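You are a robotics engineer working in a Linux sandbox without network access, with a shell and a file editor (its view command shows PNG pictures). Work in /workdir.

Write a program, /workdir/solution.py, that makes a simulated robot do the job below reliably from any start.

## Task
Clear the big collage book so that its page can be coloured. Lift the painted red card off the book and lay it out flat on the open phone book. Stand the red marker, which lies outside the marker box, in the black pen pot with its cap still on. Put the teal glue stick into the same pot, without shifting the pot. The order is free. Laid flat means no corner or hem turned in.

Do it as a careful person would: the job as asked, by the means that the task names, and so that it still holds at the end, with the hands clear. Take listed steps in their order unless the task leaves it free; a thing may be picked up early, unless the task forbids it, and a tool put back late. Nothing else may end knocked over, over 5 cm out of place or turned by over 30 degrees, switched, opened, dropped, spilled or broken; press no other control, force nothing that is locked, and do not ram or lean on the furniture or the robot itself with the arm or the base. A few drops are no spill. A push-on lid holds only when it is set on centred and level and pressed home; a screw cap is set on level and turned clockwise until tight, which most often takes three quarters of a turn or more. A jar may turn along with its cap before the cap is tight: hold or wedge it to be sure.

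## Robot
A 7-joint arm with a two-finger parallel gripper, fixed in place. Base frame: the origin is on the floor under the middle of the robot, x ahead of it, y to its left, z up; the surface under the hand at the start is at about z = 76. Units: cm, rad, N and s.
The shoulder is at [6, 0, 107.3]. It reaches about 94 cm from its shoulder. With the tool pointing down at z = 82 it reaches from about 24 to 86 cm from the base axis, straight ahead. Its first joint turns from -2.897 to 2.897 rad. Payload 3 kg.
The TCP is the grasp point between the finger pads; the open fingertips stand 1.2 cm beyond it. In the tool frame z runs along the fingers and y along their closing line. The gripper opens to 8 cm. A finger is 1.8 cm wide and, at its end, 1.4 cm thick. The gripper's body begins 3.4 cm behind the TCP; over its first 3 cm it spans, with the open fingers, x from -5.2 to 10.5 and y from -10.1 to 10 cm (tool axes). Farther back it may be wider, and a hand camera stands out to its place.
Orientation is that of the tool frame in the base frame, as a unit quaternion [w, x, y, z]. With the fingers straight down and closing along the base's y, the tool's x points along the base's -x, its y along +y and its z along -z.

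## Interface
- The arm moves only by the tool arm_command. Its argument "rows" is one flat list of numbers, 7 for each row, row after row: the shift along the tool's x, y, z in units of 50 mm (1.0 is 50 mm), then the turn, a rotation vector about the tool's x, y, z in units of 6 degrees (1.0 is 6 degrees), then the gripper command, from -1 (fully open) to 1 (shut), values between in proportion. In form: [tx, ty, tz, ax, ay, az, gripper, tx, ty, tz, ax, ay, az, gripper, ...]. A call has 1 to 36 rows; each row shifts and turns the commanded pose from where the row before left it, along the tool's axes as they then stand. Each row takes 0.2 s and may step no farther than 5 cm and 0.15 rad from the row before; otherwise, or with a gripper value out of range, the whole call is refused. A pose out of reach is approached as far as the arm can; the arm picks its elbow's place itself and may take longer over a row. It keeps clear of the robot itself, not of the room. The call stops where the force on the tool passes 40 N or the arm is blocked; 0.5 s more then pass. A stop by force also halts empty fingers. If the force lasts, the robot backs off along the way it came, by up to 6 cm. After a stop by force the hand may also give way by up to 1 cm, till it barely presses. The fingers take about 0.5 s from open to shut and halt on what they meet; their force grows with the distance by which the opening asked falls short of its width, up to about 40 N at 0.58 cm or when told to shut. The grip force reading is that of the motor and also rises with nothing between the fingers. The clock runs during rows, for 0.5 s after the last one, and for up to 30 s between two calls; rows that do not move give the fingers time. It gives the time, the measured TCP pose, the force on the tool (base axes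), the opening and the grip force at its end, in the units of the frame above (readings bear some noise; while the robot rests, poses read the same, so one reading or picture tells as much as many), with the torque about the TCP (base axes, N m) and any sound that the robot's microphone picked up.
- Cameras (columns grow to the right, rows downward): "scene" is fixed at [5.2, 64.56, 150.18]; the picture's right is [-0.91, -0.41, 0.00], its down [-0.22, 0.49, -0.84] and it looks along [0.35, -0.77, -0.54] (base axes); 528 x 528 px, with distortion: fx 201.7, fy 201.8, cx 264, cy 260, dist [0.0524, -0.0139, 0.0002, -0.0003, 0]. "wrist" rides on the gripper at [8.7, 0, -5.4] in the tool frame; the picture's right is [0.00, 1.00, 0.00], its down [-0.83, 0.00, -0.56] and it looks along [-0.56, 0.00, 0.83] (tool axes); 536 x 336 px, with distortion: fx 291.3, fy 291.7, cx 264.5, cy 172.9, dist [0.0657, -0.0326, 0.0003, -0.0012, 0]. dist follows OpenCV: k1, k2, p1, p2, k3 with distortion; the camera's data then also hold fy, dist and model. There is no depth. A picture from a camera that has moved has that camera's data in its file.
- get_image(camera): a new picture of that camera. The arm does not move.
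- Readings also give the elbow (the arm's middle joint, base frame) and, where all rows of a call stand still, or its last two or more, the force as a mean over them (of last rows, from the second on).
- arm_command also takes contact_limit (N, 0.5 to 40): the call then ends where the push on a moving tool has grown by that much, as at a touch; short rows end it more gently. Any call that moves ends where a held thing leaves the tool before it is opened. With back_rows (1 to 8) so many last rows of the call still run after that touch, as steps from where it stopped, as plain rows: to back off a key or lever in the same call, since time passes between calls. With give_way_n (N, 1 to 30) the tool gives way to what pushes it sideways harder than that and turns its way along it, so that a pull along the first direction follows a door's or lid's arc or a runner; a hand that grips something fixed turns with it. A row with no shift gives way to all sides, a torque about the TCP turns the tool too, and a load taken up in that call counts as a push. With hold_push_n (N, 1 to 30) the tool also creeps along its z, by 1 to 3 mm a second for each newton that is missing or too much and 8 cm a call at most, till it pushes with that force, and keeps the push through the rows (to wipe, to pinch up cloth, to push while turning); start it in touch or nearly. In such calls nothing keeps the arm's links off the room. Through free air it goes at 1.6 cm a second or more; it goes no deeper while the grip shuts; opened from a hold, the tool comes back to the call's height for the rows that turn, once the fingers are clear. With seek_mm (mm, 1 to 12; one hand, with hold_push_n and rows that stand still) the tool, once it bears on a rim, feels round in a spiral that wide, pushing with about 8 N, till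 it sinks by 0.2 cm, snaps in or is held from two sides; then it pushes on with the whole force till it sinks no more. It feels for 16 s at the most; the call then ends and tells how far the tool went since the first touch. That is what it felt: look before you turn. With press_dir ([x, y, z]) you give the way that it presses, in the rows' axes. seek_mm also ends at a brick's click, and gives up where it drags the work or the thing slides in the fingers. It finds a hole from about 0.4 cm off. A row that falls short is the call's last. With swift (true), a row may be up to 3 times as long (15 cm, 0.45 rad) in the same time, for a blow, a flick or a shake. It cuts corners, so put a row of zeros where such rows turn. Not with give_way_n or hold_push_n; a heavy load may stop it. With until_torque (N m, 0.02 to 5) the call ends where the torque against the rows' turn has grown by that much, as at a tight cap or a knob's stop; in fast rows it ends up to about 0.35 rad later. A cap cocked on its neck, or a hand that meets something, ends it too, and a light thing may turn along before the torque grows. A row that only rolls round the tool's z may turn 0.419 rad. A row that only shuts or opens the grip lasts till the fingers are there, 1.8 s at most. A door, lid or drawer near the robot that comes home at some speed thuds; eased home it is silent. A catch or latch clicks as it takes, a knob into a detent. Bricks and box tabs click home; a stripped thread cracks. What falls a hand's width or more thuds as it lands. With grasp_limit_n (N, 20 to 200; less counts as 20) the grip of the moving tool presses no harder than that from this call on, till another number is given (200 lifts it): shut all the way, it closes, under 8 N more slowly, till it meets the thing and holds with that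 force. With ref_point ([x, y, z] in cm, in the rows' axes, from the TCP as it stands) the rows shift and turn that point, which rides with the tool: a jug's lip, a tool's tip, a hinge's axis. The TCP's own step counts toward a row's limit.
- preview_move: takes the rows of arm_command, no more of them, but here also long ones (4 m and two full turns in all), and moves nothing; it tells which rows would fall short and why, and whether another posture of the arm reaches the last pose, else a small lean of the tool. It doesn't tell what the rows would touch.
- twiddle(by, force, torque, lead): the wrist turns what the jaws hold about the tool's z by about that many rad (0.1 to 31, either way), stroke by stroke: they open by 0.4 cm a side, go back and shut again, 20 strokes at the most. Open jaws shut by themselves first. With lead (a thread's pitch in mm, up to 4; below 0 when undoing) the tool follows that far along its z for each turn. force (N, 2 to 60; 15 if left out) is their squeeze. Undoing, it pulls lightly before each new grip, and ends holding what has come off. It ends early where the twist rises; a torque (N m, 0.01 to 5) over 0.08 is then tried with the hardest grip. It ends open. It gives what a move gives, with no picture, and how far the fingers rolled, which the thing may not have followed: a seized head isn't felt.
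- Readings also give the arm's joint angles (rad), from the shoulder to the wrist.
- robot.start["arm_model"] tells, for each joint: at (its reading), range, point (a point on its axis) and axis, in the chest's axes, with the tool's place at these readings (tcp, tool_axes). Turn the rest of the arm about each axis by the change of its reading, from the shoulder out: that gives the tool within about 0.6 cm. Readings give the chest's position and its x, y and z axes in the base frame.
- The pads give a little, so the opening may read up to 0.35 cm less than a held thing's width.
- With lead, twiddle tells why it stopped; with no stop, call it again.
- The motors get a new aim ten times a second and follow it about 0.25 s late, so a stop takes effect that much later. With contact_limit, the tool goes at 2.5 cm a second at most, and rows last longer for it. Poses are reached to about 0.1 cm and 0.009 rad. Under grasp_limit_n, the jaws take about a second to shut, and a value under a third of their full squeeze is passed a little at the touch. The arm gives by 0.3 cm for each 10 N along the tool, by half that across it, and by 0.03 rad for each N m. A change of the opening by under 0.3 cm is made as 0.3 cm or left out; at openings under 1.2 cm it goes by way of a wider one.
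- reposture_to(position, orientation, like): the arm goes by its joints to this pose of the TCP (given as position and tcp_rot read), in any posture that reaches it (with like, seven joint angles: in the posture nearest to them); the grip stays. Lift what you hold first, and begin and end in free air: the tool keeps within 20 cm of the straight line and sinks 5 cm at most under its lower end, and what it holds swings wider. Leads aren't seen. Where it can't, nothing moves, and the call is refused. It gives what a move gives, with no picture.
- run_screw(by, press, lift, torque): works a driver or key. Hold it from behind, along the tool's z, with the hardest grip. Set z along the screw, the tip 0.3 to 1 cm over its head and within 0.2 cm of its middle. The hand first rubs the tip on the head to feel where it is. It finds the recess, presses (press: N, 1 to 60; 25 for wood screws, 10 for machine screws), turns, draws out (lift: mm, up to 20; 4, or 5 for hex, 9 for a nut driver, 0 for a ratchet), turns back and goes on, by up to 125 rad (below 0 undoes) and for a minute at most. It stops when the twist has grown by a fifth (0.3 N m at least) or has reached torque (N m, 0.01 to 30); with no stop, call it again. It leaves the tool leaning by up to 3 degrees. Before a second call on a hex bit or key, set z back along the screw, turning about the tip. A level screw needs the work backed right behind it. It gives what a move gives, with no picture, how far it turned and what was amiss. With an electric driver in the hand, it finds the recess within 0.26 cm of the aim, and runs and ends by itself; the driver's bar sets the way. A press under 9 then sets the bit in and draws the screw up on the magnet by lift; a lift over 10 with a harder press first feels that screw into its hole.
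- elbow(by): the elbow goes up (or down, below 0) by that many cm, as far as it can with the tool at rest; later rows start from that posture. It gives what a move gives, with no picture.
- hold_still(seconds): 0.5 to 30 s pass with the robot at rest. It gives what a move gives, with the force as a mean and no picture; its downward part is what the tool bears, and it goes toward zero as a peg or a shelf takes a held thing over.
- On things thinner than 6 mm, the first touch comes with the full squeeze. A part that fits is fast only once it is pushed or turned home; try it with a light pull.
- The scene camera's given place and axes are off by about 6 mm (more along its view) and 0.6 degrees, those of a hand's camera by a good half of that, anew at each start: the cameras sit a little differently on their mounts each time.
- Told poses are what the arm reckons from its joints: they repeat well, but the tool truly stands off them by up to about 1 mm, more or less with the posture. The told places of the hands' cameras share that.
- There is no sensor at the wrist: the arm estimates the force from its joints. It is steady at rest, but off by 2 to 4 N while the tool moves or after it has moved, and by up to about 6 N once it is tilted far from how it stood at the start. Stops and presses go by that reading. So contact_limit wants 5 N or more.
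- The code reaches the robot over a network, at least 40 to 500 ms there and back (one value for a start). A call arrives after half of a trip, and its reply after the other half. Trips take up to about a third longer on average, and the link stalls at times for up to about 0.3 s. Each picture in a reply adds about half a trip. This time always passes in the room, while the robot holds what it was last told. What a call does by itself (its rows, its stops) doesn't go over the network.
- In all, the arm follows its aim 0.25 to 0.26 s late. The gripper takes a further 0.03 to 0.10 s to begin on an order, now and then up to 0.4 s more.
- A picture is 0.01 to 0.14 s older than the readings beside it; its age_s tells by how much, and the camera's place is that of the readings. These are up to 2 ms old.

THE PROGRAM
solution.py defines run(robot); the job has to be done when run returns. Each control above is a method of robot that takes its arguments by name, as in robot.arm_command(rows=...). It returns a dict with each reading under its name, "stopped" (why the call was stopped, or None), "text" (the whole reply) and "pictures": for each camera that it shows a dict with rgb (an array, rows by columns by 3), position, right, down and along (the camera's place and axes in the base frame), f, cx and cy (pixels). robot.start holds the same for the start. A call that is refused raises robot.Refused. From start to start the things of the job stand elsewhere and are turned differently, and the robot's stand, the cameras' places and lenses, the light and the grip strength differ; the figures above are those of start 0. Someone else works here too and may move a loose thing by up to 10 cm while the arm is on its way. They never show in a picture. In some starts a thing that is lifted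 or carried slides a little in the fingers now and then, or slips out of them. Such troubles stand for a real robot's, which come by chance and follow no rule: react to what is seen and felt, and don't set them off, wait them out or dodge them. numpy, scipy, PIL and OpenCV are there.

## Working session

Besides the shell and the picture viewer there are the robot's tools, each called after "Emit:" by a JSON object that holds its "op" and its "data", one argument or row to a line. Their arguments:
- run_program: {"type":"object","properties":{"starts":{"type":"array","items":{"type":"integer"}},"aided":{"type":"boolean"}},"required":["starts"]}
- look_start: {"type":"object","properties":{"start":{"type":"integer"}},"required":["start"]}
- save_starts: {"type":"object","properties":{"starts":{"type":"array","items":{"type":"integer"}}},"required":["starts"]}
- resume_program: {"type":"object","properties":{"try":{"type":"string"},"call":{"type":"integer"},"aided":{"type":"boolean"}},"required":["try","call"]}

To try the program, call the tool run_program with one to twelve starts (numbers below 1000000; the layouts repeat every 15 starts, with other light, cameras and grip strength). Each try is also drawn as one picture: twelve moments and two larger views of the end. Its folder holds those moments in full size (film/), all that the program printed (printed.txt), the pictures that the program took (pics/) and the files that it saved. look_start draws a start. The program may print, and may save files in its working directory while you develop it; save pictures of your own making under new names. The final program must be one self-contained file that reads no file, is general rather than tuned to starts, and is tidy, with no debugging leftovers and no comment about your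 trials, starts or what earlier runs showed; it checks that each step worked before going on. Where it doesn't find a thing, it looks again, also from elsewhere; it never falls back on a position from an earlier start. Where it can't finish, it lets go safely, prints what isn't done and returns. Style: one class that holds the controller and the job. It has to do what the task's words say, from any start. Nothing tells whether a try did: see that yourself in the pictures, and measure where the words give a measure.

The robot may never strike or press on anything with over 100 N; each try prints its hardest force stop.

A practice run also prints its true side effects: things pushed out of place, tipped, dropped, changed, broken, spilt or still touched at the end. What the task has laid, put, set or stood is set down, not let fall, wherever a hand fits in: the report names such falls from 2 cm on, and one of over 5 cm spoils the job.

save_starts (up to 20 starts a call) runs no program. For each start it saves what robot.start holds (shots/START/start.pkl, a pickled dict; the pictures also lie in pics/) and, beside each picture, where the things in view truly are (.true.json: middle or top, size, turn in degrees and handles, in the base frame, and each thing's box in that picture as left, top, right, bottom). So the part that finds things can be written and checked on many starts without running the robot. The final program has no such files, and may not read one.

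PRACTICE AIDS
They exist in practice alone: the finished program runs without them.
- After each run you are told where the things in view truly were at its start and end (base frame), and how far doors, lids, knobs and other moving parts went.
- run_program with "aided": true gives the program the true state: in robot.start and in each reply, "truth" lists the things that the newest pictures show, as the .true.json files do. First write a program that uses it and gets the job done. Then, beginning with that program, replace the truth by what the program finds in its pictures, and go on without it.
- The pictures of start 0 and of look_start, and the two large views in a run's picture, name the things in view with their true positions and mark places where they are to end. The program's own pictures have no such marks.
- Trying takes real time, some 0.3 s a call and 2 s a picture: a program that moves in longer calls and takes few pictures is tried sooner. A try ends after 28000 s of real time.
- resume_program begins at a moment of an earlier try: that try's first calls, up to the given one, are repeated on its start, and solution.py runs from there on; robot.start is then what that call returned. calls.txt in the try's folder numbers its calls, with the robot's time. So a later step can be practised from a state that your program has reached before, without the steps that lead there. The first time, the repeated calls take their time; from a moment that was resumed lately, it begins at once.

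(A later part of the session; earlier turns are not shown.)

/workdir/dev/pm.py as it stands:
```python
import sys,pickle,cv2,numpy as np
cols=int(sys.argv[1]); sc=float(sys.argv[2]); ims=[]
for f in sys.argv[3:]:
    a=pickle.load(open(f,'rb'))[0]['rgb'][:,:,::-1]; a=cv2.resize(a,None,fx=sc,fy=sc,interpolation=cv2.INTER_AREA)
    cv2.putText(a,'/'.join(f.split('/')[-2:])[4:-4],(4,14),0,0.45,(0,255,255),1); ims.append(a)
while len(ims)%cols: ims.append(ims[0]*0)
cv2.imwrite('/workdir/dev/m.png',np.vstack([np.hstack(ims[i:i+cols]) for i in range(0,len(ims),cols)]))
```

```bash
cd /workdir; cat src/a_head.py src/a2_patterns.py src/b0_init.py src/b_arm.py src/b2_clear.py src/c_look.py
```

```text
"""Clears the collage book: the card onto the phone book, glue stick and marker into the pot.

Lengths are in cm and angles in degrees, unless they are joint angles. Places are in the base frame.
"""
import itertools

import cv2
import numpy as np
from scipy.spatial.transform import Rotation

DESK = 76.0
DESK_COLOUR = np.array([40.5, 41.0, 47.5])
TRAVEL = DESK + 30.0
UP = np.array([0.0, 0.0, 1.0])

# The hand, in the tool frame. A block is its span in x, y and z.
OPEN = 8.0
TIP = 1.23
CAMERA = np.array([8.7, 0.0, -5.4])
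SIGHT = 24.0
HALF_TURN = np.diag([-1.0, -1.0, 1.0])
BODY_BLOCKS = [((-2.5, 2.5), (-9.4, 9.4), (-5.0, -3.55)), ((-2.5, 2.5), (-10.4, 10.4), (-12.5, -5.0)),
               ((-5.2, -2.5), (-2.0, 2.0), (-9.0, -4.7)), ((7.3, 9.0), (-2.2, 2.2), (-9.0, -4.2)),
               ((9.0, 11.0), (-2.2, 2.2), (-9.0, -5.6)), ((2.5, 11.7), (-2.2, 2.2), (-12.0, -7.0)),
               ((-2.0, 2.0), (-10.0, 10.0), (-16.0, -12.5)), ((-4.5, 4.5), (-4.5, 4.5), (-20.0, -12.0))]
FOREARM_ROOM = 8.0

# Places to look from when a thing is sought: (distance from the base, bearing).
SURVEY = [(68, 25), (42, 30), (45, 58), (68, -2), (68, 52), (42, -5), (78, 15), (45, 85), (60, -35)]


def turn(axis, degrees):
    return Rotation.from_euler(axis, degrees, degrees=True).as_matrix()


def toward(heading):
    """The level unit vector of a heading."""
    return np.array([np.cos(np.radians(heading)), np.sin(np.radians(heading)), 0.0])


def heading_of(vector):
    return float(np.degrees(np.arctan2(vector[1], vector[0])))


def wrapped(degrees):
    return (degrees + 180) % 360 - 180


def ramp(values, zero, one):
    return np.clip((values - zero) / (one - zero), 0, 1)


def tool(heading, pitch=0.0, roll=0.0):
    """Fingers down with the camera behind them; pitch swings them toward the heading."""
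    return turn("z", heading) @ np.diag([-1.0, 1.0, -1.0]) @ turn("y", -pitch) @ turn("x", roll)


def both_sides(tint, start, end, inner, outer, weight=1.0):
    return [(tint, start, end, inner, outer, weight), (tint, start, end, -outer, -inner, weight)]


# How things look from above. A patch is (tint, from and to along the thing, from and to on its
# left, weight). The patches lie "height" over what the thing rests on, are looked at from
# "distance", and have to fit at "least" so well; a fit above "hint" is worth a closer look.
LOOKS = {
    "card": dict(height=0.05, distance=33, hint=0.57, least=0.72, patches=[
        ("red", -9.5, -0.8, -6.6, 6.6, 3), ("red", 0.8, 7.0, -6.6, -1.5, 2),
        ("not red", 1.6, 6.2, -0.4, 3.4, 2),
        ("red", -10.0, -9.4, -5.0, 7.0, 1), ("not red", -10.6, -10.0, -7.0, 7.0, 1),
        ("not red", 10.0, 10.6, -7.0, 7.0, 1),
        *both_sides("red", -10.0, 7.0, 6.5, 7.1), *both_sides("not red", -10.0, 7.0, 7.1, 7.7)]),
    "collage book": dict(height=2.15, distance=34, hint=0.7, least=0.82, patches=[
        ("green", -2.5, -0.8, -11.0, 11.0, 2), ("green", -0.8, 0.0, -11.0, 11.0, 1),
        ("not green", 0.0, 0.8, -11.0, 11.0, 2), ("not pale", 1.0, 8.0, -10.0, 5.0, 2),
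        ("not dark", 1.0, 8.0, -10.0, 5.0, 1), ("not green", 1.0, 8.0, -11.7, -10.7, 1),
        ("green", 1.0, 8.0, -12.4, -11.9, 1)]),
    "phone book": dict(height=1.0, distance=40, hint=0.62, least=0.78, patches=[
        ("pale", -9.8, 9.8, -13.4, 13.4, 5),
        ("pale", -10.3, -9.5, -13.4, 13.4, 1), ("not pale", -11.1, -10.3, -13.4, 13.4, 1),
        ("pale", 9.5, 10.3, -13.4, 13.4, 1), ("not pale", 10.3, 11.1, -13.4, 13.4, 1),
        *both_sides("pale", -9.8, 9.8, 13.1, 13.9), *both_sides("not pale", -9.8, 9.8, 13.9, 14.7)]),
    "glue stick": dict(height=1.15, distance=25, hint=0.48, least=0.6, patches=[
        ("red", -4.3, -3.3, -0.8, 0.8, 2), ("teal", -2.4, 1.7, -0.9, 0.9, 4),
        ("pale", 1.8, 4.2, -0.8, 0.8, 2), *both_sides("not teal", -2.4, 1.7, 0.9, 1.5, 0.5)]),
    "marker": dict(height=0.9, distance=28, hint=0.7, least=0.78, patches=[
        ("red", 6.1, 6.9, -0.6, 0.6, 2), ("red", -2.7, -2.0, -0.6, 0.6, 2),
        ("red or pale", -2.7, 6.9, -0.8, 0.8, 3), ("black", -6.6, -2.9, -0.6, 0.6, 3),
        ("not red", 7.0, 7.7, -0.6, 0.6, 1), *both_sides("not black", -6.6, -2.9, 1.1, 1.9),
        *both_sides("not red", -2.7, 6.9, 1.1, 1.9),
        *both_sides("not red or pale", -2.7, 6.9, 0.9, 1.5)]),
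    "pot": dict(height=0.4, distance=32, hint=0.3, least=0.45),
}

# What the hand has to keep clear of: (from and to along the thing, from and to on its left, top).
# The collage book is measured from the middle of its page's near edge. Its other half bears the
# marker box, whose lid reaches over the hinge.
BLOCKS = {
    "collage book": [(-0.2, 30.0, -12.0, 6.3, 2.15), (-0.6, 20.0, 6.3, 26.5, 4.4),
                     (-0.6, 30.0, 6.3, 36.0, 2.15)],
    "phone book": [(-10.4, 10.4, -14.2, 14.2, 1.0), (-10.4, -8.3, -14.2, 14.2, 1.7)],
    "glue stick": [(-4.4, 4.4, -1.0, 1.0, 2.3)],
    "marker": [(-6.9, 6.9, -0.8, 0.8, 1.9)],
}
BOOKS = ("collage book", "phone book")
PAGE = DESK + 2.15
PHONE_PAGE = DESK + 1.0
PHONE_PAGE_SIZE, SPINE_WIDTH = np.array([18.6, 27.8]), 2.0
CARD_SIZE = np.array([20.0, 14.2])
OVERHANG = 3.6
POT_RADIUS, POT_WALL, POT_HEIGHT, POT_FLOOR = 4.0, 0.4, 9.8, 0.4
HOVER = POT_HEIGHT + 2.0

# A stick's heading points to the end that is to go down. A grip is (place along the stick,
# 1 if that end goes down and -1 if the other does, how much it is shunned).
STICKS = {
    "glue stick": dict(radius=1.0, half=4.35, lean=42, grips=[(-2.3, 1, 0), (2.7, -1, 30)]),
    "marker": dict(radius=0.75, half=6.9, lean=35,
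                   grips=[(-3.8, 1, 0), (-4.6, 1, 2), (-5.4, 1, 4), (-1.2, 1, 22), (5.0, -1, 55)]),
}
# A stick is neither pushed nor laid nearer than this to the robot, as the desk's edge is on that side.
NEAREST = 33.0


class Job:
    """The arm's controller, what it sees, and the job."""

    def __init__(self, robot):
        self.robot = robot
        self.note(robot.start)
        self.aim = self.position, self.rotation
        self.opening = OPEN
        self.model = {key: np.array(value, float) for key, value in robot.start["arm_model"].items()}
        self.chest = np.array(robot.start["chest position"], float)
        self.body = np.vstack([self.skin(block, 0.6) for block in BODY_BLOCKS])
        self.camera_error = np.zeros(2)
        self.gains = self.white_balance(robot.start["pictures"]["wrist"]["rgb"])
        self.picture = None
        self.glimpses = {}
        self.places = {}
        self.doubted = np.zeros(3)
        self.failed_grasps = []
        self.held = None

    # ---------------------------------------------------------------- the arm

    def note(self, reply):
        w, x, y, z = reply["tcp_rot"]
        self.position = np.array(reply["position"], float)
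        self.rotation = Rotation.from_quat([x, y, z, w]).as_matrix()
        self.width = reply["gripper_width"]
        self.joints = np.array(reply["joint angles"], float)

    def follow(self, poses, step=4.0, swing=0.14, **options):
        """Goes through poses (place, rotation, opening) and tells whether it got to the last."""
        rows, aims = [], []
        place, rotation = self.aim
        for goal, goal_rotation, opening in poses:
            spin = Rotation.from_matrix(rotation.T @ goal_rotation).as_rotvec()
            shift = goal - place
            count = int(max(np.linalg.norm(shift) / step, np.linalg.norm(spin) / swing)) + 1
            for _ in range(count):
                rows.append([*(rotation.T @ shift / count / 5), *(np.degrees(spin) / count / 6),
                             1 - opening / 4])
                place = place + shift / count
                rotation = rotation @ Rotation.from_rotvec(spin / count).as_matrix()
                aims.append((place, rotation))
            self.opening = opening
        for first in range(0, len(rows), 36):
            batch = rows[first:first + 36]
            reply = self.robot.arm_command(rows=np.ravel(batch).tolist(), **options)
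            self.note(reply)
            self.aim = aims[first + len(batch) - 1]
            arrived = not reply["stopped"] and self.is_at(*self.aim)
            if not arrived or "hold_push_n" in options:
                self.aim = self.position, self.rotation
            if not arrived:
                return False
        return True

    def is_at(self, place, rotation):
        askew = Rotation.from_matrix(self.rotation.T @ rotation).magnitude()
        return np.linalg.norm(self.position - place) < 0.8 and askew < 0.06

    def move(self, place, rotation=None, **options):
        rotation = self.aim[1] if rotation is None else rotation
        return self.follow([(np.array(place, float), rotation, self.opening)], **options)

    def shift(self, by, **options):
        return self.move(self.aim[0] + by, **options)

    def set_jaws(self, opening, rows=3):
        """Opens or shuts the jaws evenly over so many rows."""
        start = self.width if opening > self.width else opening
        stages = np.linspace(start, opening, rows + 1)[1:]
        return self.follow([(*self.aim, stage) for stage in stages])

    def touch_down(self, lowest):
        """Sinks slowly to that height at most, and tells whether it met something."""
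        return not self.move([*self.aim[0][:2], lowest], step=0.1, contact_limit=5)

    def rise(self):
        if self.aim[0][2] < TRAVEL - 1:
            self.move([*self.aim[0][:2], TRAVEL])

    def reposture(self, place, rotation, posture):
        """Goes to a pose by the joints, and tells whether the robot found a way."""
        x, y, z, w = Rotation.from_matrix(rotation).as_quat().tolist()
        try:
            self.note(self.robot.reposture_to(position=place.tolist(), orientation=[w, x, y, z],
                                              like=posture.tolist()))
        except self.robot.Refused:
            return False
        self.aim = self.position, self.rotation
        return True

    def travel(self, place, rotation, posture):
        """Goes to a pose from above, with the arm near the given posture."""
        self.rise()
        for height in TRAVEL - np.arange(0, 10, 3):
            above = np.array([*place[:2], max(place[2], height)])
            if self.posture(above, rotation)[1] > 0.05:
                break
        if not self.reposture(above, rotation, posture):
            bearing = heading_of(self.position + place)
            easy = toward(bearing) * 55 + UP * TRAVEL, tool(bearing)
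            self.move(easy[0])
            self.reposture(*easy, self.posture(*easy)[0])
            if not self.reposture(above, rotation, posture):
                self.move(above, rotation)
        return self.is_at(above, rotation) and self.move(place, rotation)

    def forward(self, angles):
        """For each set of joint angles: the joints' places and axes, the TCP and its rotation."""
        rotation = np.tile(np.eye(3), (len(angles), 1, 1))
        origin = np.tile(self.chest, (len(angles), 1))
        places, axes = [], []
        for joint, (point, axis) in enumerate(zip(self.model["point"], self.model["axis"])):
            places.append(origin + rotation @ point)
            axes.append(rotation @ axis)
            change = angles[:, joint] - self.model["at"][joint]
            rotation = rotation @ Rotation.from_rotvec(np.outer(change, axis)).as_matrix()
            origin = places[-1] - rotation @ point
        return (np.stack(places, 1), np.stack(axes, 1), origin + rotation @ self.model["tcp"],
                rotation @ self.model["tool_axes"].T)

    def posture(self, place, rotation):
        """The joint angles for a pose that keep farthest from the limits, and how far that is."""
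        low, high = self.model["range"].T.copy()
        low[3], low[5] = 0.7, 0.0
        low[2], high[2] = -1.2, 1.2
        bearing = np.radians(heading_of(place))
        angles = np.array([[bearing, 0.3, 0.0, 2.0, forearm, 1.0, wrist]
                           for forearm in (-1.6, 0.0, 1.6) for wrist in (-2.4, -0.8, 0.8)])
        for tries_left in range(50, 0, -1):
            places, axes, tcp, reached = self.forward(angles)
            spin = Rotation.from_matrix(rotation @ reached.transpose(0, 2, 1)).as_rotvec()
            error = np.hstack([(place - tcp) / 30, spin])[..., None]
            motion = np.concatenate([np.cross(axes, tcp[:, None] - places) / 30, axes], 2)
            jacobian = motion.transpose(0, 2, 1)
            inverse = motion @ np.linalg.inv(jacobian @ motion + 1e-4 * np.eye(6))
            inward = np.exp(np.minimum(low - angles, 0) / 0.2) - np.exp(np.minimum(angles - high, 0) / 0.2)
            inward[:, 2] -= 0.2 * angles[:, 2]
            inward = inward[..., None] * (0.5 if tries_left > 6 else 0.0)
            change = (inward + inverse @ (error - jacobian @ inward))[..., 0]
            angles += change * (0.3 / np.maximum(np.abs(change).max(1, keepdims=True), 0.3))
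        spare = np.minimum(angles - low, high - angles).min(1)
        spare[np.abs(error).max((1, 2)) > 5e-3] = -1.0
        best = np.argmax(np.minimum(spare, 0.5) - 0.01 * np.abs(angles - self.joints).sum(1))
        return angles[best], spare[best]

    # ---------------------------------------------------------------- room for the hand

    @staticmethod
    def skin(block, spacing):
        """Points on the faces of a block."""
        lines = [np.linspace(low, high, int((high - low) / spacing) + 2) for low, high in block]
        points = np.stack(np.meshgrid(*lines), -1).reshape(-1, 3)
        return points[(points[..., None] == np.array(block)).any((1, 2))]

    @staticmethod
    def fingers(opening):
        """Points on the fingers, which grow thicker behind their pads."""
        x, across, z = Job.skin(((-0.95, 0.95), (0.0, 1.0), (-3.55, TIP)), 0.25).T
        y = opening / 2 + across * np.clip(1.4 - 0.65 * (z + 0.1), 1.4, 2.8)
        return np.vstack([np.stack([x, y, z], 1), np.stack([x, -y, z], 1)])

    def local(self, name, points):
        """Points in the frame of a thing: along it, to its left, and over what it rests on."""
        place, heading = self.places[name]
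        return (points - place + UP * LOOKS[name]["height"]) @ turn("z", heading)

    def ground(self, points):
        """The height of what lies under a point, or under each of many."""
        height = 0.0 * points[..., 0]
        for name in set(BOOKS) & set(self.places):
            u, v, _ = self.local(name, points).T
            for u0, u1, v0, v1, top in BLOCKS[name]:
                height = np.maximum(height, top * ((u0 < u) & (u < u1) & (v0 < v) & (v < v1)))
        return DESK + height

    def room(self, points, names):
        """The least distance between points and the named things, as far as they are known."""
        gaps = [np.inf]
        for name in set(names) & set(self.places) - {"card"}:
            u, v, height = self.local(name, points).T
            if name == "pot":
                aside = np.abs(np.hypot(u, v) - POT_RADIUS + POT_WALL / 2) - POT_WALL / 2
                gaps.append(np.hypot(np.maximum(aside, 0), np.maximum(height - POT_HEIGHT, 0)).min())
                continue
            for u0, u1, v0, v1, top in BLOCKS[name]:
                beyond = [u - np.clip(u, u0, u1), v - np.clip(v, v0, v1), np.maximum(height - top, 0)]
                gaps.append(np.linalg.norm(beyond, axis=0).min())
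        return min(gaps)

    def body_room(self, place, rotation, names):
        points = place + self.body @ rotation.T
        return min(self.room(points, names), points[:, 2].min() - DESK)

    def safe_posture(self, place, rotation, spare=0.2):
        """A posture for a pose in which the forearm and wrist are clear of things, or None."""
        posture, left = self.posture(place, rotation)
        joints = self.forward(posture[None])[0][0]
        forearm = np.linspace(joints[3], joints[4], 12)
        clear = min(self.room(forearm, self.places), forearm[:, 2].min() - DESK) > FOREARM_ROOM
        return posture if clear and left > spare else None

    # ---------------------------------------------------------------- the camera

    def look(self, target, distance, heading=None, aside=0.0):
        """A picture of a place, taken from above or, if that is far out, from nearer the robot."""
        bearing = heading_of(target)
        slant = np.clip(np.hypot(*target[:2]) + 0.6 * distance - 82, 0.0, 26.0) * 1.5
        ray = toward(bearing) * np.sin(np.radians(slant)) - UP * np.cos(np.radians(slant))
        lean = Rotation.from_rotvec(toward(bearing - 90) * np.radians(slant)).as_matrix()
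        wanted = bearing if heading is None else heading
        for way in (wanted, wanted - 180, bearing, bearing + 60, bearing - 60):
            rotation = lean @ tool(way, -SIGHT)
            place = target - ray * distance - rotation @ CAMERA + rotation[:, 1] * aside
            posture, spare = self.posture(place, rotation)
            if spare < 0.1:
                continue
            near = np.abs(posture - self.joints).max() < 1.2
            if not (near and self.aim[0][2] > DESK + 16 and self.move(place, rotation)):
                self.travel(place, rotation, posture)
            break
        return self.snap()
```

```bash
cd /workdir; cat src/d_see.py src/e_card.py; cat dev/wrap.py
```

```text
    @staticmethod
    def white_balance(rgb):
        """Gains that give the dark desk, which fills much of the first picture, its own colour."""
        pixels = cv2.blur(rgb, (7, 7)).reshape(-1, 3) + 1.0
        hues = pixels / pixels.mean(1, keepdims=True)
        hue = np.median(hues[pixels.mean(1) <= np.percentile(pixels.mean(1), 40)], 0)
        unlike = np.linalg.norm(hues - hue, axis=1)
        desk = np.median(pixels[unlike <= np.percentile(unlike, 25)], 0) - 1
        gains = DESK_COLOUR / np.maximum(desk, 1)
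        return np.float32(np.clip(gains / gains[1], 0.8, 1.25) * np.clip(gains[1], 0.6, 1.6))

    def snap(self):
        """A picture of the hand's camera, with how much each pixel is like each tint."""
        picture = dict(self.robot.get_image(camera="wrist")["pictures"]["wrist"])
        logs = np.log(cv2.GaussianBlur(picture["rgb"] * self.gains, (0, 0), 0.6) + 6)
        r, g, b = cv2.split(logs)
        light, warm, blue = (r + g + b) / 3, r - g, b - (r + g) / 2
        around = cv2.medianBlur(np.uint8(light * 40), 41) / np.float32(40)
        tints = {
            "red": ramp(warm + np.minimum(b - g, 0), 0.2, 0.5),
            "teal": ramp(warm, -0.25, -0.45) * ramp(b - g, -0.15, -0.05),
            "green": ramp(warm, -0.08, -0.17) * ramp(b - g, -0.05, -0.12) * ramp(b - g, -0.5, -0.4),
            "pale": (ramp(abs(warm - 0.06), 0.27, 0.15) * ramp(abs(blue + 0.1), 0.32, 0.18)
                     * ramp(light, 4.15, 4.5)),
            "dark": ramp(light, 4.5, 4.1) * ramp(warm, 0.6, 0.3),
            "black": ramp(around - light, 0.1, 0.35) * ramp(light, 4.4, 4.0) * ramp(warm, 0.4, 0.2)}
        tints["red or pale"] = np.minimum(tints["red"] + tints["pale"], 1)
        tints.update({"not " + name: 1 - tint for name, tint in list(tints.items())})
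        rows, columns = np.indices(light.shape)
        fingers = ((rows > picture["cy"] + 0.24 * picture["fy"])
                   & (abs(columns - picture["cx"]) > (self.width / 2 - 0.45) * picture["f"] / 9.3))
        picture["tints"] = {name: np.where(fingers, np.float32(np.nan), tint)
                            for name, tint in {**tints, "blue": blue}.items()}
        picture["logs"], picture["hand"] = logs, (self.position, self.rotation)
        picture["position"] = picture["position"] + self.camera_error @ [picture["right"], picture["down"]]
        return picture

    @staticmethod
    def pixels(picture, points):
        """The columns and rows at which points show in a picture."""
        axes = np.float32([picture["right"], picture["down"], picture["along"]])
        x, y, z = np.tensordot(axes, np.float32(points - picture["position"]), (1, -1))
        x, y = x / np.maximum(z, 1e-3), y / np.maximum(z, 1e-3)
        k1, k2, p1, p2, k3 = picture["dist"]
        rr = np.minimum(x * x + y * y, 2)
        bulge = 1 + rr * (k1 + rr * (k2 + rr * k3))
        column = picture["f"] * (x * bulge + 2 * p1 * x * y + p2 * (rr + 2 * x * x)) + picture["cx"]
        row = picture["fy"] * (y * bulge + 2 * p2 * x * y + p1 * (rr + 2 * y * y)) + picture["cy"]
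        return np.float32(column), np.float32(row)

    def top_view(self, picture, names, centre, heading, half, scale):
        """Tints on a level grid, NaN where unseen: rows run along the heading, columns to its left."""
        along, across = (np.arange(-count, count + 1)[:, None] * scale for count in half)
        grid = (centre + along * toward(heading))[:, None] + across * toward(heading + 90)
        columns, rows = self.pixels(picture, grid)
        return {name: cv2.remap(picture["tints"][name], columns, rows, cv2.INTER_LINEAR, borderValue=np.nan)
                for name in names}

    def match(self, picture, patches, centre, reach, scale, headings, unseen=0.3):
        """Where patches fit best within reach of a place: (fit from 0 to 1, place, heading)."""
        cells = np.round(np.array([patch[1:5] for patch in patches]) / scale).astype(int)
        steps = int(reach / scale)
        margin = np.abs(cells[:, :2]).max() + 1, np.abs(cells[:, 2:]).max() + 1
        weights = sum(patch[5] for patch in patches)
        best = (0.0, centre, 0.0)
        for heading in headings:
            view = self.top_view(picture, {patch[0] for patch in patches}, centre, heading,
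                                 np.add(margin, steps), scale)
            sums = {name: cv2.integral(np.nan_to_num(tint, nan=unseen)) for name, tint in view.items()}
            total = 0.0
            for (name, *_, weight), (u0, u1, v0, v1) in zip(patches, cells):
                a, b, c, d = (sums[name][margin[0] + u:, margin[1] + v:][:2 * steps + 1, :2 * steps + 1]
                              for u in (u0, u1) for v in (v0, v1))
                share = (a - b - c + d) / ((u1 - u0) * (v1 - v0))
                total = total + np.log(np.float32(0.05 + 0.95 * share)) * (weight / weights)
            u, v = np.array(np.unravel_index(total.argmax(), total.shape)) - steps - 0.5
            if np.exp(total.max()) > best[0]:
                place = centre + (toward(heading) * u + toward(heading + 90) * v) * scale
                best = float(np.exp(total.max())), place, float(heading)
        return best

    def match_pot(self, picture, centre, reach, scale):
        """The pot shows as a dark disc and a thin rim, both less blue than what lies round them."""
        steps, margin = int(reach / scale), int(5 / scale) + 1
        floor, rim = (self.top_view(picture, ("blue", "dark"), centre + UP * lift, 0,
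                                    (steps + margin,) * 2, scale)
                      for lift in (0, POT_HEIGHT - POT_FLOOR - 0.15))

        def ring(view, name, radius, way):
            u, v = margin + np.round(toward(way)[:2] * radius / scale).astype(int)
            return view[name][u:u + 2 * steps + 1, v:v + 2 * steps + 1]

        total, ways = 0.0, np.arange(0, 360, 7.5)
        for way in ways:
            edge = ring(floor, "blue", 4.5, way) - ring(floor, "blue", 3.4, way)
            beside = np.minimum(ring(rim, "blue", 3.3, way), ring(rim, "blue", 4.3, way))
            ridge = beside - ring(rim, "blue", 3.8, way)
            total += np.nan_to_num(np.tanh(edge / 0.1) * ring(floor, "dark", 3.2, way))
            total += np.nan_to_num(np.tanh(np.maximum(ridge, 0) / 0.1) * ring(rim, "dark", 3.8, way))
        total = cv2.GaussianBlur(total, (0, 0), 0.1 / scale)
        u, v = np.array(np.unravel_index(total.argmax(), total.shape)) - steps
        return float(total.max()) / (2 * len(ways)), centre + np.array([u, v, 0]) * scale, 0.0

    def spot(self, name, picture, centre, reach):
        """The best place for a thing within reach of a centre: (fit, place, heading)."""
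        if name == "pot":
            return self.match_pot(picture, self.match_pot(picture, centre, reach, 0.2)[1], 1.0, 0.05)
        patches = LOOKS[name]["patches"]
        scale, step = (0.3, 6) if name in STICKS else (0.4, 4)
        _, place, heading = self.match(picture, patches, centre, reach, scale, np.arange(0, 360, step))
        return self.refine(name, picture, place, heading)

    def refine(self, name, picture, place, heading, unseen=0.3):
        for reach, scale, turns in ((1.2, 0.1, np.arange(-6, 7, 1.5)), (0.3, 0.05, np.arange(-1, 1.1, 0.5))):
            fit, place, heading = self.match(picture, LOOKS[name]["patches"], place, reach, scale,
                                             heading + turns, unseen)
        return fit, place, heading

    def level(self, name, place):
        """The place at the height that the thing's patches would have there."""
        ground = DESK if name in (*BOOKS, "pot") else self.ground(place)
        return np.array([*place[:2], ground + LOOKS[name]["height"]])

    def survey(self, distance, bearing):
        """Looks over a part of the desk and notes where things seem to be."""
        middle = toward(bearing) * distance + UP * DESK
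        picture = self.look(middle, 48)
        for name, looks in LOOKS.items():
            fit, place, heading = self.spot(name, picture, middle + UP * looks["height"], 45)
            if fit > max(looks["hint"], self.glimpses.get(name, [0])[0]):
                self.glimpses[name] = fit, place, heading

    def inspect(self, name, place, heading):
        """Looks closely where a thing is thought to be; notes and tells whether it is there."""
        looks = LOOKS[name]
        for again in range(3):
            # The picture's long side goes along the thing's.
            way = {"card": heading + 90, "collage book": heading, "phone book": heading}.get(name)
            if way is not None:
                way = heading_of(place) + wrapped(2 * (way - heading_of(place))) / 2
            target = self.level(name, place)
            self.picture = self.look(target, looks["distance"], way, 10.0 * (self.opening == 0))
            fit, place, heading = self.spot(name, self.picture, target, 14)
            centred = np.linalg.norm(self.level(name, place) - target) < 3
            if centred and fit > looks["least"]:
                self.places[name] = self.level(name, place), heading
                return True
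            if fit < looks["hint"] or centred and again:
                break
        self.places.pop(name, None)
        return False

    def find(self, name):
        """The place and heading of a thing, looked at afresh and sought if need be."""
        if name in self.places and self.inspect(name, *self.places[name]):
            return self.places[name]
        for view in [None, *SURVEY]:
            if view:
                self.survey(*view)
            if name in self.glimpses and self.inspect(name, *self.glimpses.pop(name)[1:]):
                return self.places[name]
        raise RuntimeError(f"the {name} is nowhere to be seen")

    def confirm(self, name):
        """A last look from where the hand is; tells whether the thing is still in its place."""
        looks, picture, (known, known_heading) = LOOKS[name], self.snap(), self.places[name]
        fit, place, heading = self.refine(name, picture, known, known_heading, unseen=0.85)
        unmoved = self.match(picture, looks["patches"], known, 0.5, 0.1, [known_heading], 0.85)[0]
        seen = fit > looks["least"] - 0.05
        shifted = fit > unmoved + 0.02 and np.linalg.norm(place - known) > 1.35
        # A doubt is dropped once the thing has been found in the same place again.
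        if (shifted or not seen) and np.linalg.norm(known - self.doubted) > 0.5:
            self.doubted = known
            return False
        if seen and name in STICKS:
            # This view runs along the stick, so it counts only by half in that direction.
            self.places[name] = place - toward(heading) * (toward(heading) @ (place - known)) / 2, heading
        return True

    def calibrate(self):
        """Finds how far the camera sits off its told place, by seeing the pot from two sides."""
        pot, _ = self.find("pot")
        first = self.picture
        second = self.look(pot, LOOKS["pot"]["distance"], heading_of(pot) + 90)
        fit, again, _ = self.spot("pot", second, pot, 3)
        frames = [np.array([picture["right"][:2], picture["down"][:2]]).T for picture in (first, second)]
        error = np.linalg.lstsq(frames[0] - frames[1], (again - pot)[:2], rcond=0.3)[0]
        if fit > LOOKS["pot"]["least"] and np.linalg.norm(error) < 0.9:
            self.camera_error += error
            self.places["pot"] = pot + [*frames[0] @ error, 0], 0.0

    # ---------------------------------------------------------------- the card

    def card_edge(self, heading):
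        """The card's edge that faces against a heading: its middle, the way in, the card's depth."""
        centre, card_heading = self.places["card"]
        quarters = round(wrapped(heading - card_heading) / 90)
        inward, depth = card_heading + 90 * quarters, CARD_SIZE[quarters % 2]
        return centre - toward(inward) * depth / 2, inward, depth

    def push_card(self, heading, distance, sideways=0.0):
        """Slides the card along a heading with both fingertips behind its edge, never on it."""
        edge, inward, _ = self.card_edge(heading)
        start = edge - toward(inward) * 1.7 - toward(inward + 90) * sideways / 4.5
        start[2] = self.ground(start)
        outward = inward + 180 * round(wrapped(heading_of(start) - inward) / 180)
        for lean in range(0, 30, 4):
            rotation = tool(outward, lean)
            corner = rotation @ [0.9, 0, TIP]
            place = start - toward(outward) * 0.9 - corner
            posture = self.safe_posture(place, rotation, 0.25)
            if posture is not None:
                break
        self.set_jaws(OPEN)
        if posture is None or not self.travel(place + UP * 8, rotation, posture):
            raise RuntimeError("the card's edge is out of reach")
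        if not self.confirm("card"):
            return
        self.move(place + UP * 0.6)
        if not self.touch_down(place[2] - 0.8):
            raise RuntimeError("the fingers found no page beside the card")
        pressing = dict(step=0.25, hold_push_n=3, press_dir=(rotation.T @ -UP).tolist())
        self.move(self.position + toward(inward) * 0.8, rotation, **pressing)
        start, strokes = self.position, int(distance / 3) + 1
        for share in np.arange(1, strokes + 1) / strokes:
            goal = start + (toward(heading) * distance + toward(heading + 90) * sideways) * share
            rotation = tool(outward + wrapped(heading - inward) * share, lean)
            if not self.move([*goal[:2], self.position[2]], rotation, **pressing):
                break
        centre, card_heading = self.places["card"]
        self.places["card"] = centre + (self.position - start) * [1, 1, 0], card_heading
        self.shift(UP * 3 - toward(heading) * 0.4, step=1.0)
        self.rise()

    def overhang(self):
        """How far the middle of the card's near edge stands out over the collage book's."""
        edge, _, _ = self.card_edge(self.places["collage book"][1])
        return -self.local("collage book", edge)[0]

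    @staticmethod
    def scoop_pose(contact, heading, roll, opening, flipped):
        """The pose in which the lower finger's pad, pointing along a heading, is at a place."""
        rotation = tool(heading - 90, 0, -roll)
        place = contact + rotation[:, 1] * opening / 2 - rotation[:, 2] * (TIP - 0.8)
        return place, rotation @ HALF_TURN if flipped else rotation, opening

    def plan_scoop(self):
        """A way to get a finger under the card's overhanging edge that keeps clear of the rest."""
        edge, inward, depth = self.card_edge(self.places["collage book"][1])
        limit = CARD_SIZE.sum() / 2 - depth / 2 - 3
        choices = [(aside, skew, flipped) for aside in np.arange(-limit, limit + 0.1, 0.5)
                   for skew in (0, -7, 7, -14, 14) for flipped in (False, True)]
        for aside, skew, flipped in sorted(choices, key=lambda c: abs(c[0]) + 0.35 * abs(c[1])):
            contact = np.array([*(edge + toward(inward + 90) * aside)[:2], PAGE - 0.08])
            heading = inward + skew
            under = [self.scoop_pose(contact + toward(heading) * on, heading, 50.5, OPEN, flipped)
                     for on in (-1.3, 0.4)]
            hinge = contact + toward(heading) * 0.4 + toward(inward) * depth
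            raised = [self.scoop_pose(hinge + (UP * np.sin(np.radians(tilt)) - toward(inward)
                                               * np.cos(np.radians(tilt))) * depth,
                                      heading, 50.5 + 1.5 * tilt, OPEN, flipped) for tilt in range(1, 11)]
            if all(self.room(place + self.body @ rotation.T, ("pot", *STICKS)) > 1.2
                   for place, rotation, _ in (*under, raised[-1])):
                posture = self.safe_posture(*under[0][:2])
                if posture is not None:
                    return under, raised, posture, (aside, skew, flipped, heading, depth)
        raise RuntimeError("there is no room to get under the card")

    def holds_card(self):
        return 0.04 < self.width < 0.6

    def lift_card(self):
        """Takes the card by its overhanging edge; returns how it is held, or None."""
        under, raised, posture, hold = self.plan_scoop()
        place, rotation, _ = under[0]
        self.set_jaws(OPEN)
        if not self.travel(place + UP * 12, rotation, posture):
            raise RuntimeError("the card's edge is out of reach")
        if not self.confirm("card"):
            return None
        if not (self.move(place + UP * 1.5, contact_limit=8) and self.move(place, step=0.3)
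                and self.follow(under[1:], step=0.3) and self.follow(raised)):
            self.shift(-toward(hold[3]) * 1.5, step=0.5)
            return None
        self.set_jaws(0)
        if self.holds_card():
            self.move([*self.aim[0][:2], DESK + 19], step=0.8)
        return hold if self.holds_card() else None

    def page_middle(self):
        """The middle of the phone book's open page, and the heading from its spine across it."""
        centre, heading = self.places["phone book"]
        return np.array([*(centre + toward(heading) * SPINE_WIDTH / 2)[:2], PHONE_PAGE]), heading

    def lay_card(self, aside, skew, flipped, heading, depth):
        """Sets the card's far edge on the phone book, then lowers the near edge on one finger."""
        middle, across = self.page_middle()
        inward = across if depth == CARD_SIZE.min() else across + 90
        hinge = middle + toward(inward) * (depth / 2 - 0.5) + toward(inward + 90) * aside

        def near_edge(tilt):
            tilt = np.radians(tilt)
            return hinge + UP * 0.1 + (UP * np.sin(tilt) - toward(inward) * np.cos(tilt)) * depth

        start = self.aim[0] + self.aim[1][:, 2] * (TIP - 0.8)
        way = np.array([*near_edge(41)[:2], start[2]]) - start
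        swing = wrapped(inward + skew - heading)
        carry = [self.scoop_pose(start + way * share, heading + swing * share, 65.5 - 5.5 * share, 0, flipped)
                 for share in np.linspace(0, 1, 25)[1:]]
        heading = inward + skew
        if not (self.follow(carry) and self.holds_card()):
            return
        self.follow([self.scoop_pose(near_edge(41) + UP * 0.3, heading, 60, 0, flipped)], step=0.6)
        self.set_jaws(OPEN, rows=8)
        self.follow([self.scoop_pose(near_edge(tilt), heading, 40 + (tilt - 9.5) * 1.38, OPEN, flipped)
                     for tilt in np.linspace(24, 9.5, 12)])
        self.shift(-toward(heading) * 2.5, step=0.3)

    def card_is_laid(self):
        """Whether the card lies flat on the phone book's page, with all of its corners."""
        if "phone book" not in self.places:
            return False
        centre, heading = self.find("card")
        middle, across = self.page_middle()
        corners = centre + np.array([toward(heading) * u + toward(heading + 90) * v
                                     for u in (-CARD_SIZE[0] / 2, CARD_SIZE[0] / 2)
                                     for v in (-CARD_SIZE[1] / 2, CARD_SIZE[1] / 2)])
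        return (np.abs(((corners - middle) @ turn("z", across))[:, :2]) < PHONE_PAGE_SIZE / 2 + 0.5).all()

    def find_phone_book(self):
        """Finds the phone book, whose spine is on the side of the collage book."""
        centre, heading = self.find("phone book")
        if toward(heading) @ (centre - self.places["collage book"][0]) < 0:
            self.places["phone book"] = centre, heading + 180

    def move_card(self):
        if "collage book" not in self.places:
            self.find("collage book")
        if self.ground(self.find("card")[0]) < PAGE:
            raise RuntimeError("it lies where no finger gets under it")
        for _ in range(3):
            short = OVERHANG - self.overhang()
            if short < 0.7:
                break
            self.push_card(self.places["collage book"][1] + 180, short, short * 0.5)
            self.find("card")
        else:
            raise RuntimeError("the card does not slide")
        self.find_phone_book()
        self.find("pot")
        hold = self.lift_card()
        if hold:
            self.lay_card(*hold)
            self.places["card"] = self.page_middle()[0], self.places["card"][1] + 90



# ---- development wrapper
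import pickle, traceback
np.set_printoptions(precision=2, suppress=True, linewidth=200)
def log(*a):
    with open('log.txt', 'a') as f: print(*a, file=f)
class Link:
    def __init__(s, r): s.r = r; s.start = r.start; s.Refused = r.Refused; s.t = 0; s.calls = 0; s.n = 0; s.T = {}; s.seen(r.start)
    def seen(s, o):
        for t in o.get('truth') or []:
            n = t['name']; c = t.get('centre')
            if n in ('red marker', 'teal glue stick', 'pen pot', 'painted red card', 'old phone book', 'big glue book', 'green cutting mat') and n in s.T and np.linalg.norm(np.subtract(c, s.T[n]['centre'])) > 0.15:
                j = s.job; log('      TRUE', n, c, t.get('yaw', ''), t.get('tilt', ''), t.get('own_corners', ''), 'in tool', j.rotation.T @ (c - j.position) if j.opening == 0 else '')
            s.T[n] = t
    def __getattr__(s, k):
        def f(**a):
            s.calls += 1; o = getattr(s.r, k)(**a); s.t = o.get('time_s', s.t)
            if o.get('stopped'): log('   stop', s.calls, k, o['position'], o['force'], o['stopped'][:70])
            if 'sound' in o or 'heard' in o.get('text', ''): log('   SOUND', s.calls, o.get('sound'))
            if k == 'get_image':
                s.seen(o); j = s.job; pickle.dump((o['pictures'][a['camera']], j.position, j.rotation, dict(s.T), j.width), open(f'p{s.n:02d}.pkl', 'wb')); s.n += 1
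            return o
        return f
def brief(x):
    if isinstance(x, (tuple, list)): return '(' + ' '.join(brief(v) for v in x[:8]) + ')'
    if isinstance(x, np.ndarray): return str(x) if x.ndim == 1 else 'M'
    if isinstance(x, dict): return 'pic'
    return f'{x:.2f}' if isinstance(x, float) else str(x)[:40]
def traced(name):
    fn = getattr(Job, name)
    def g(self, *a, **k):
        try: r = fn(self, *a, **k)
        except Exception as e: log(f'{self.robot.t:.0f}s c{self.robot.calls}', name, brief(a), 'RAISED', repr(e)); raise
        if name == 'refine' and not k and self.surveying: return r
        if name in ('follow', 'travel', 'reposture') and r: return r
        extra = self.camera_error if name == 'calibrate' else (self.position, self.width) if name in ('follow', 'travel', 'lift_card', 'pick_stick') else ''
        log(f'{self.robot.t:.0f}s c{self.robot.calls} p{self.robot.n - 1}', name, '' if name == 'follow' else brief(a), '->', brief(r[-1] if name == 'plan_scoop' else r), brief(extra)); return r
    setattr(Job, name, g)
Job.surveying = False
_survey, _spot = Job.survey, Job.spot
def survey(self, *a):
    self.surveying = True; _survey(self, *a); self.surveying = False; log(f'{self.robot.t:.0f}s p{self.robot.n - 1} survey', a, {k: round(v[0], 2) for k, v in self.glimpses.items()})
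def spot(self, name, *a):
    was = self.surveying; self.surveying = True; r = _spot(self, name, *a); self.surveying = was
    if not was: log(f'{self.robot.t:.0f}s c{self.robot.calls} p{self.robot.n - 1} spot', name, brief(r))
    return r
Job.survey, Job.spot = survey, spot
for _n in TRACE:
    if hasattr(Job, _n): traced(_n)
def run(robot):
    link = Link(robot); job = Job(link); link.job = job
    DEV(job)
```

```bash
cd /workdir; tail -25 runs/037_start100/log.txt | cut -c1-220; ls runs/037_start100 | tail -12; echo; tail -12 runs/037_start102/log.txt | cut -c1-220
```

```text
120s c65 p16 in_hand (glue stick pic pic [ 4.55 -0.    4.91] [0.74 0.   0.67]) -> ([4.06 0.   5.31] [0.67 0.   0.74]) 
120s c65 p16 plan_release (glue stick [4.06 0.   5.31] [0.67 0.   0.74] None ()) -> (120 [35.17 18.35 86.01] M [ 0.4  -0.04 -0.02  2.78  0.94  0.75 -2.53]) 
      TRUE teal glue stick [34.9, 18.9, 95.2] 87.0 179  in tool [0.87 0.04 2.49]
129s c68 p17 in_hand (glue stick pic pic [ 4.55 -0.    4.91] [0.74 0.   0.67]) -> ([3.42 0.   6.07] [0.57 0.   0.82]) 
129s c68 p17 enter_pot (glue stick (pic [ 4.55 -0.    4.91] [0.74 0.   0.67]) None ()) -> False 
129s c69 p18 in_hand (glue stick pic pic [ 4.55 -0.    4.91] [0.74 0.   0.67]) -> ([3.31 0.   6.13] [0.56 0.   0.83]) 
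129s c69 p18 plan_release (glue stick [3.31 0.   6.13] [0.56 0.   0.83] None ()) -> (150 [35.02 18.33 85.73] M [ 0.45 -0.04  0.02  2.75  0.49  0.69 -2.57]) 
      TRUE teal glue stick [34.9, 18.3, 94.7] 116.0 171  in tool [0.87 0.06 2.74]
137s c73 p19 in_hand (glue stick pic pic [ 4.55 -0.    4.91] [0.74 0.   0.67]) -> ([2.9  0.   6.49] [0.48 0.   0.87]) 
      TRUE teal glue stick [34.9, 18.3, 82.8] 116.0 172  in tool [0.87 0.04 2.88]
146s c76 p20 behind_mesh (glue stick pic [3.31 0.   6.13] [0.56 0.   0.83]) -> True 
146s c76 p20 enter_pot (glue stick (pic [ 4.55 -0.    4.91] [0.74 0.   0.67]) None ()) -> True 
      TRUE teal glue stick [35.5, 18.0, 80.9] 116.0 180  in tool 
161s c85 p21 spot pot (0.72 [35.22 18.18 76.4 ] 0.00)
163s c87 p22 glue_is_in () -> True 
165s c89 p23 spot pot (0.71 [35.22 18.23 76.4 ] 0.00)
170s c93 p24 spot marker (0.91 [42.04 54.86 76.9 ] 178.00)
170s c93 p24 plan_grasp (marker) -> ((-3.80 1 11 0) 3.70 [0.91 0.86 0.   1.54 0.2  0.86 0.81]) 
178s c98 p25 refine (marker pic [42.04 54.86 76.9 ] 178.00) -> (0.86 [42.62 54.96 76.9 ] 177.50) 
178s c98 p25 confirm (marker) -> False 
178s c98 close_on (marker (-3.80 1 11 0) 3.70 [0.91 0.86 0.   1.54 0.2  0.86 0.81]) RAISED RuntimeError('the marker has been moved')
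178s c98 pick_stick (marker) RAISED RuntimeError('the marker has been moved')
184s c102 p26 spot pot (0.72 [35.22 18.18 76.4 ] 0.00)
186s c104 p27 marker_is_in () -> True 
RESULT None None
p19.pkl
p20.pkl
p21.pkl
p22.pkl
p23.pkl
p24.pkl
p25.pkl
p26.pkl
p27.pkl
pics
printed.txt
solution.py

147s c78 p19 spot pot (0.65 [45.77 15.7  76.4 ] 0.00)
148s c80 p20 glue_is_in () -> True 
150s c82 p21 spot pot (0.64 [45.77 15.65 76.4 ] 0.00)
153s c84 p22 spot marker (0.89 [47.19 49.81 76.9 ] 177.50)
153s c84 p22 plan_grasp (marker) -> ((-3.80 1 11 0) 3.70 [0.75 0.85 0.07 1.56 0.12 0.86 0.76]) 
159s c89 p23 refine (marker pic [47.19 49.81 76.9 ] 177.50) -> (0.86 [47.92 49.76 76.9 ] 178.00) 
159s c89 p23 confirm (marker) -> False 
159s c89 close_on (marker (-3.80 1 11 0) 3.70 [0.75 0.85 0.07 1.56 0.12 0.86 0.76]) RAISED RuntimeError('the marker has been moved')
159s c89 pick_stick (marker) RAISED RuntimeError('the marker has been moved')
165s c93 p24 spot pot (0.65 [45.82 15.65 76.4 ] 0.00)
166s c95 p25 marker_is_in () -> True 
RESULT None None
```

```bash
cd /workdir; python3 dev/pm.py 2 1.0 runs/037_start100/p26.pkl runs/037_start100/p27.pkl runs/037_start102/p24.pkl runs/037_start102/p25.pkl $(ls runs/037_start105/p*.pkl | tail -2)
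```

```text
(no output)
```

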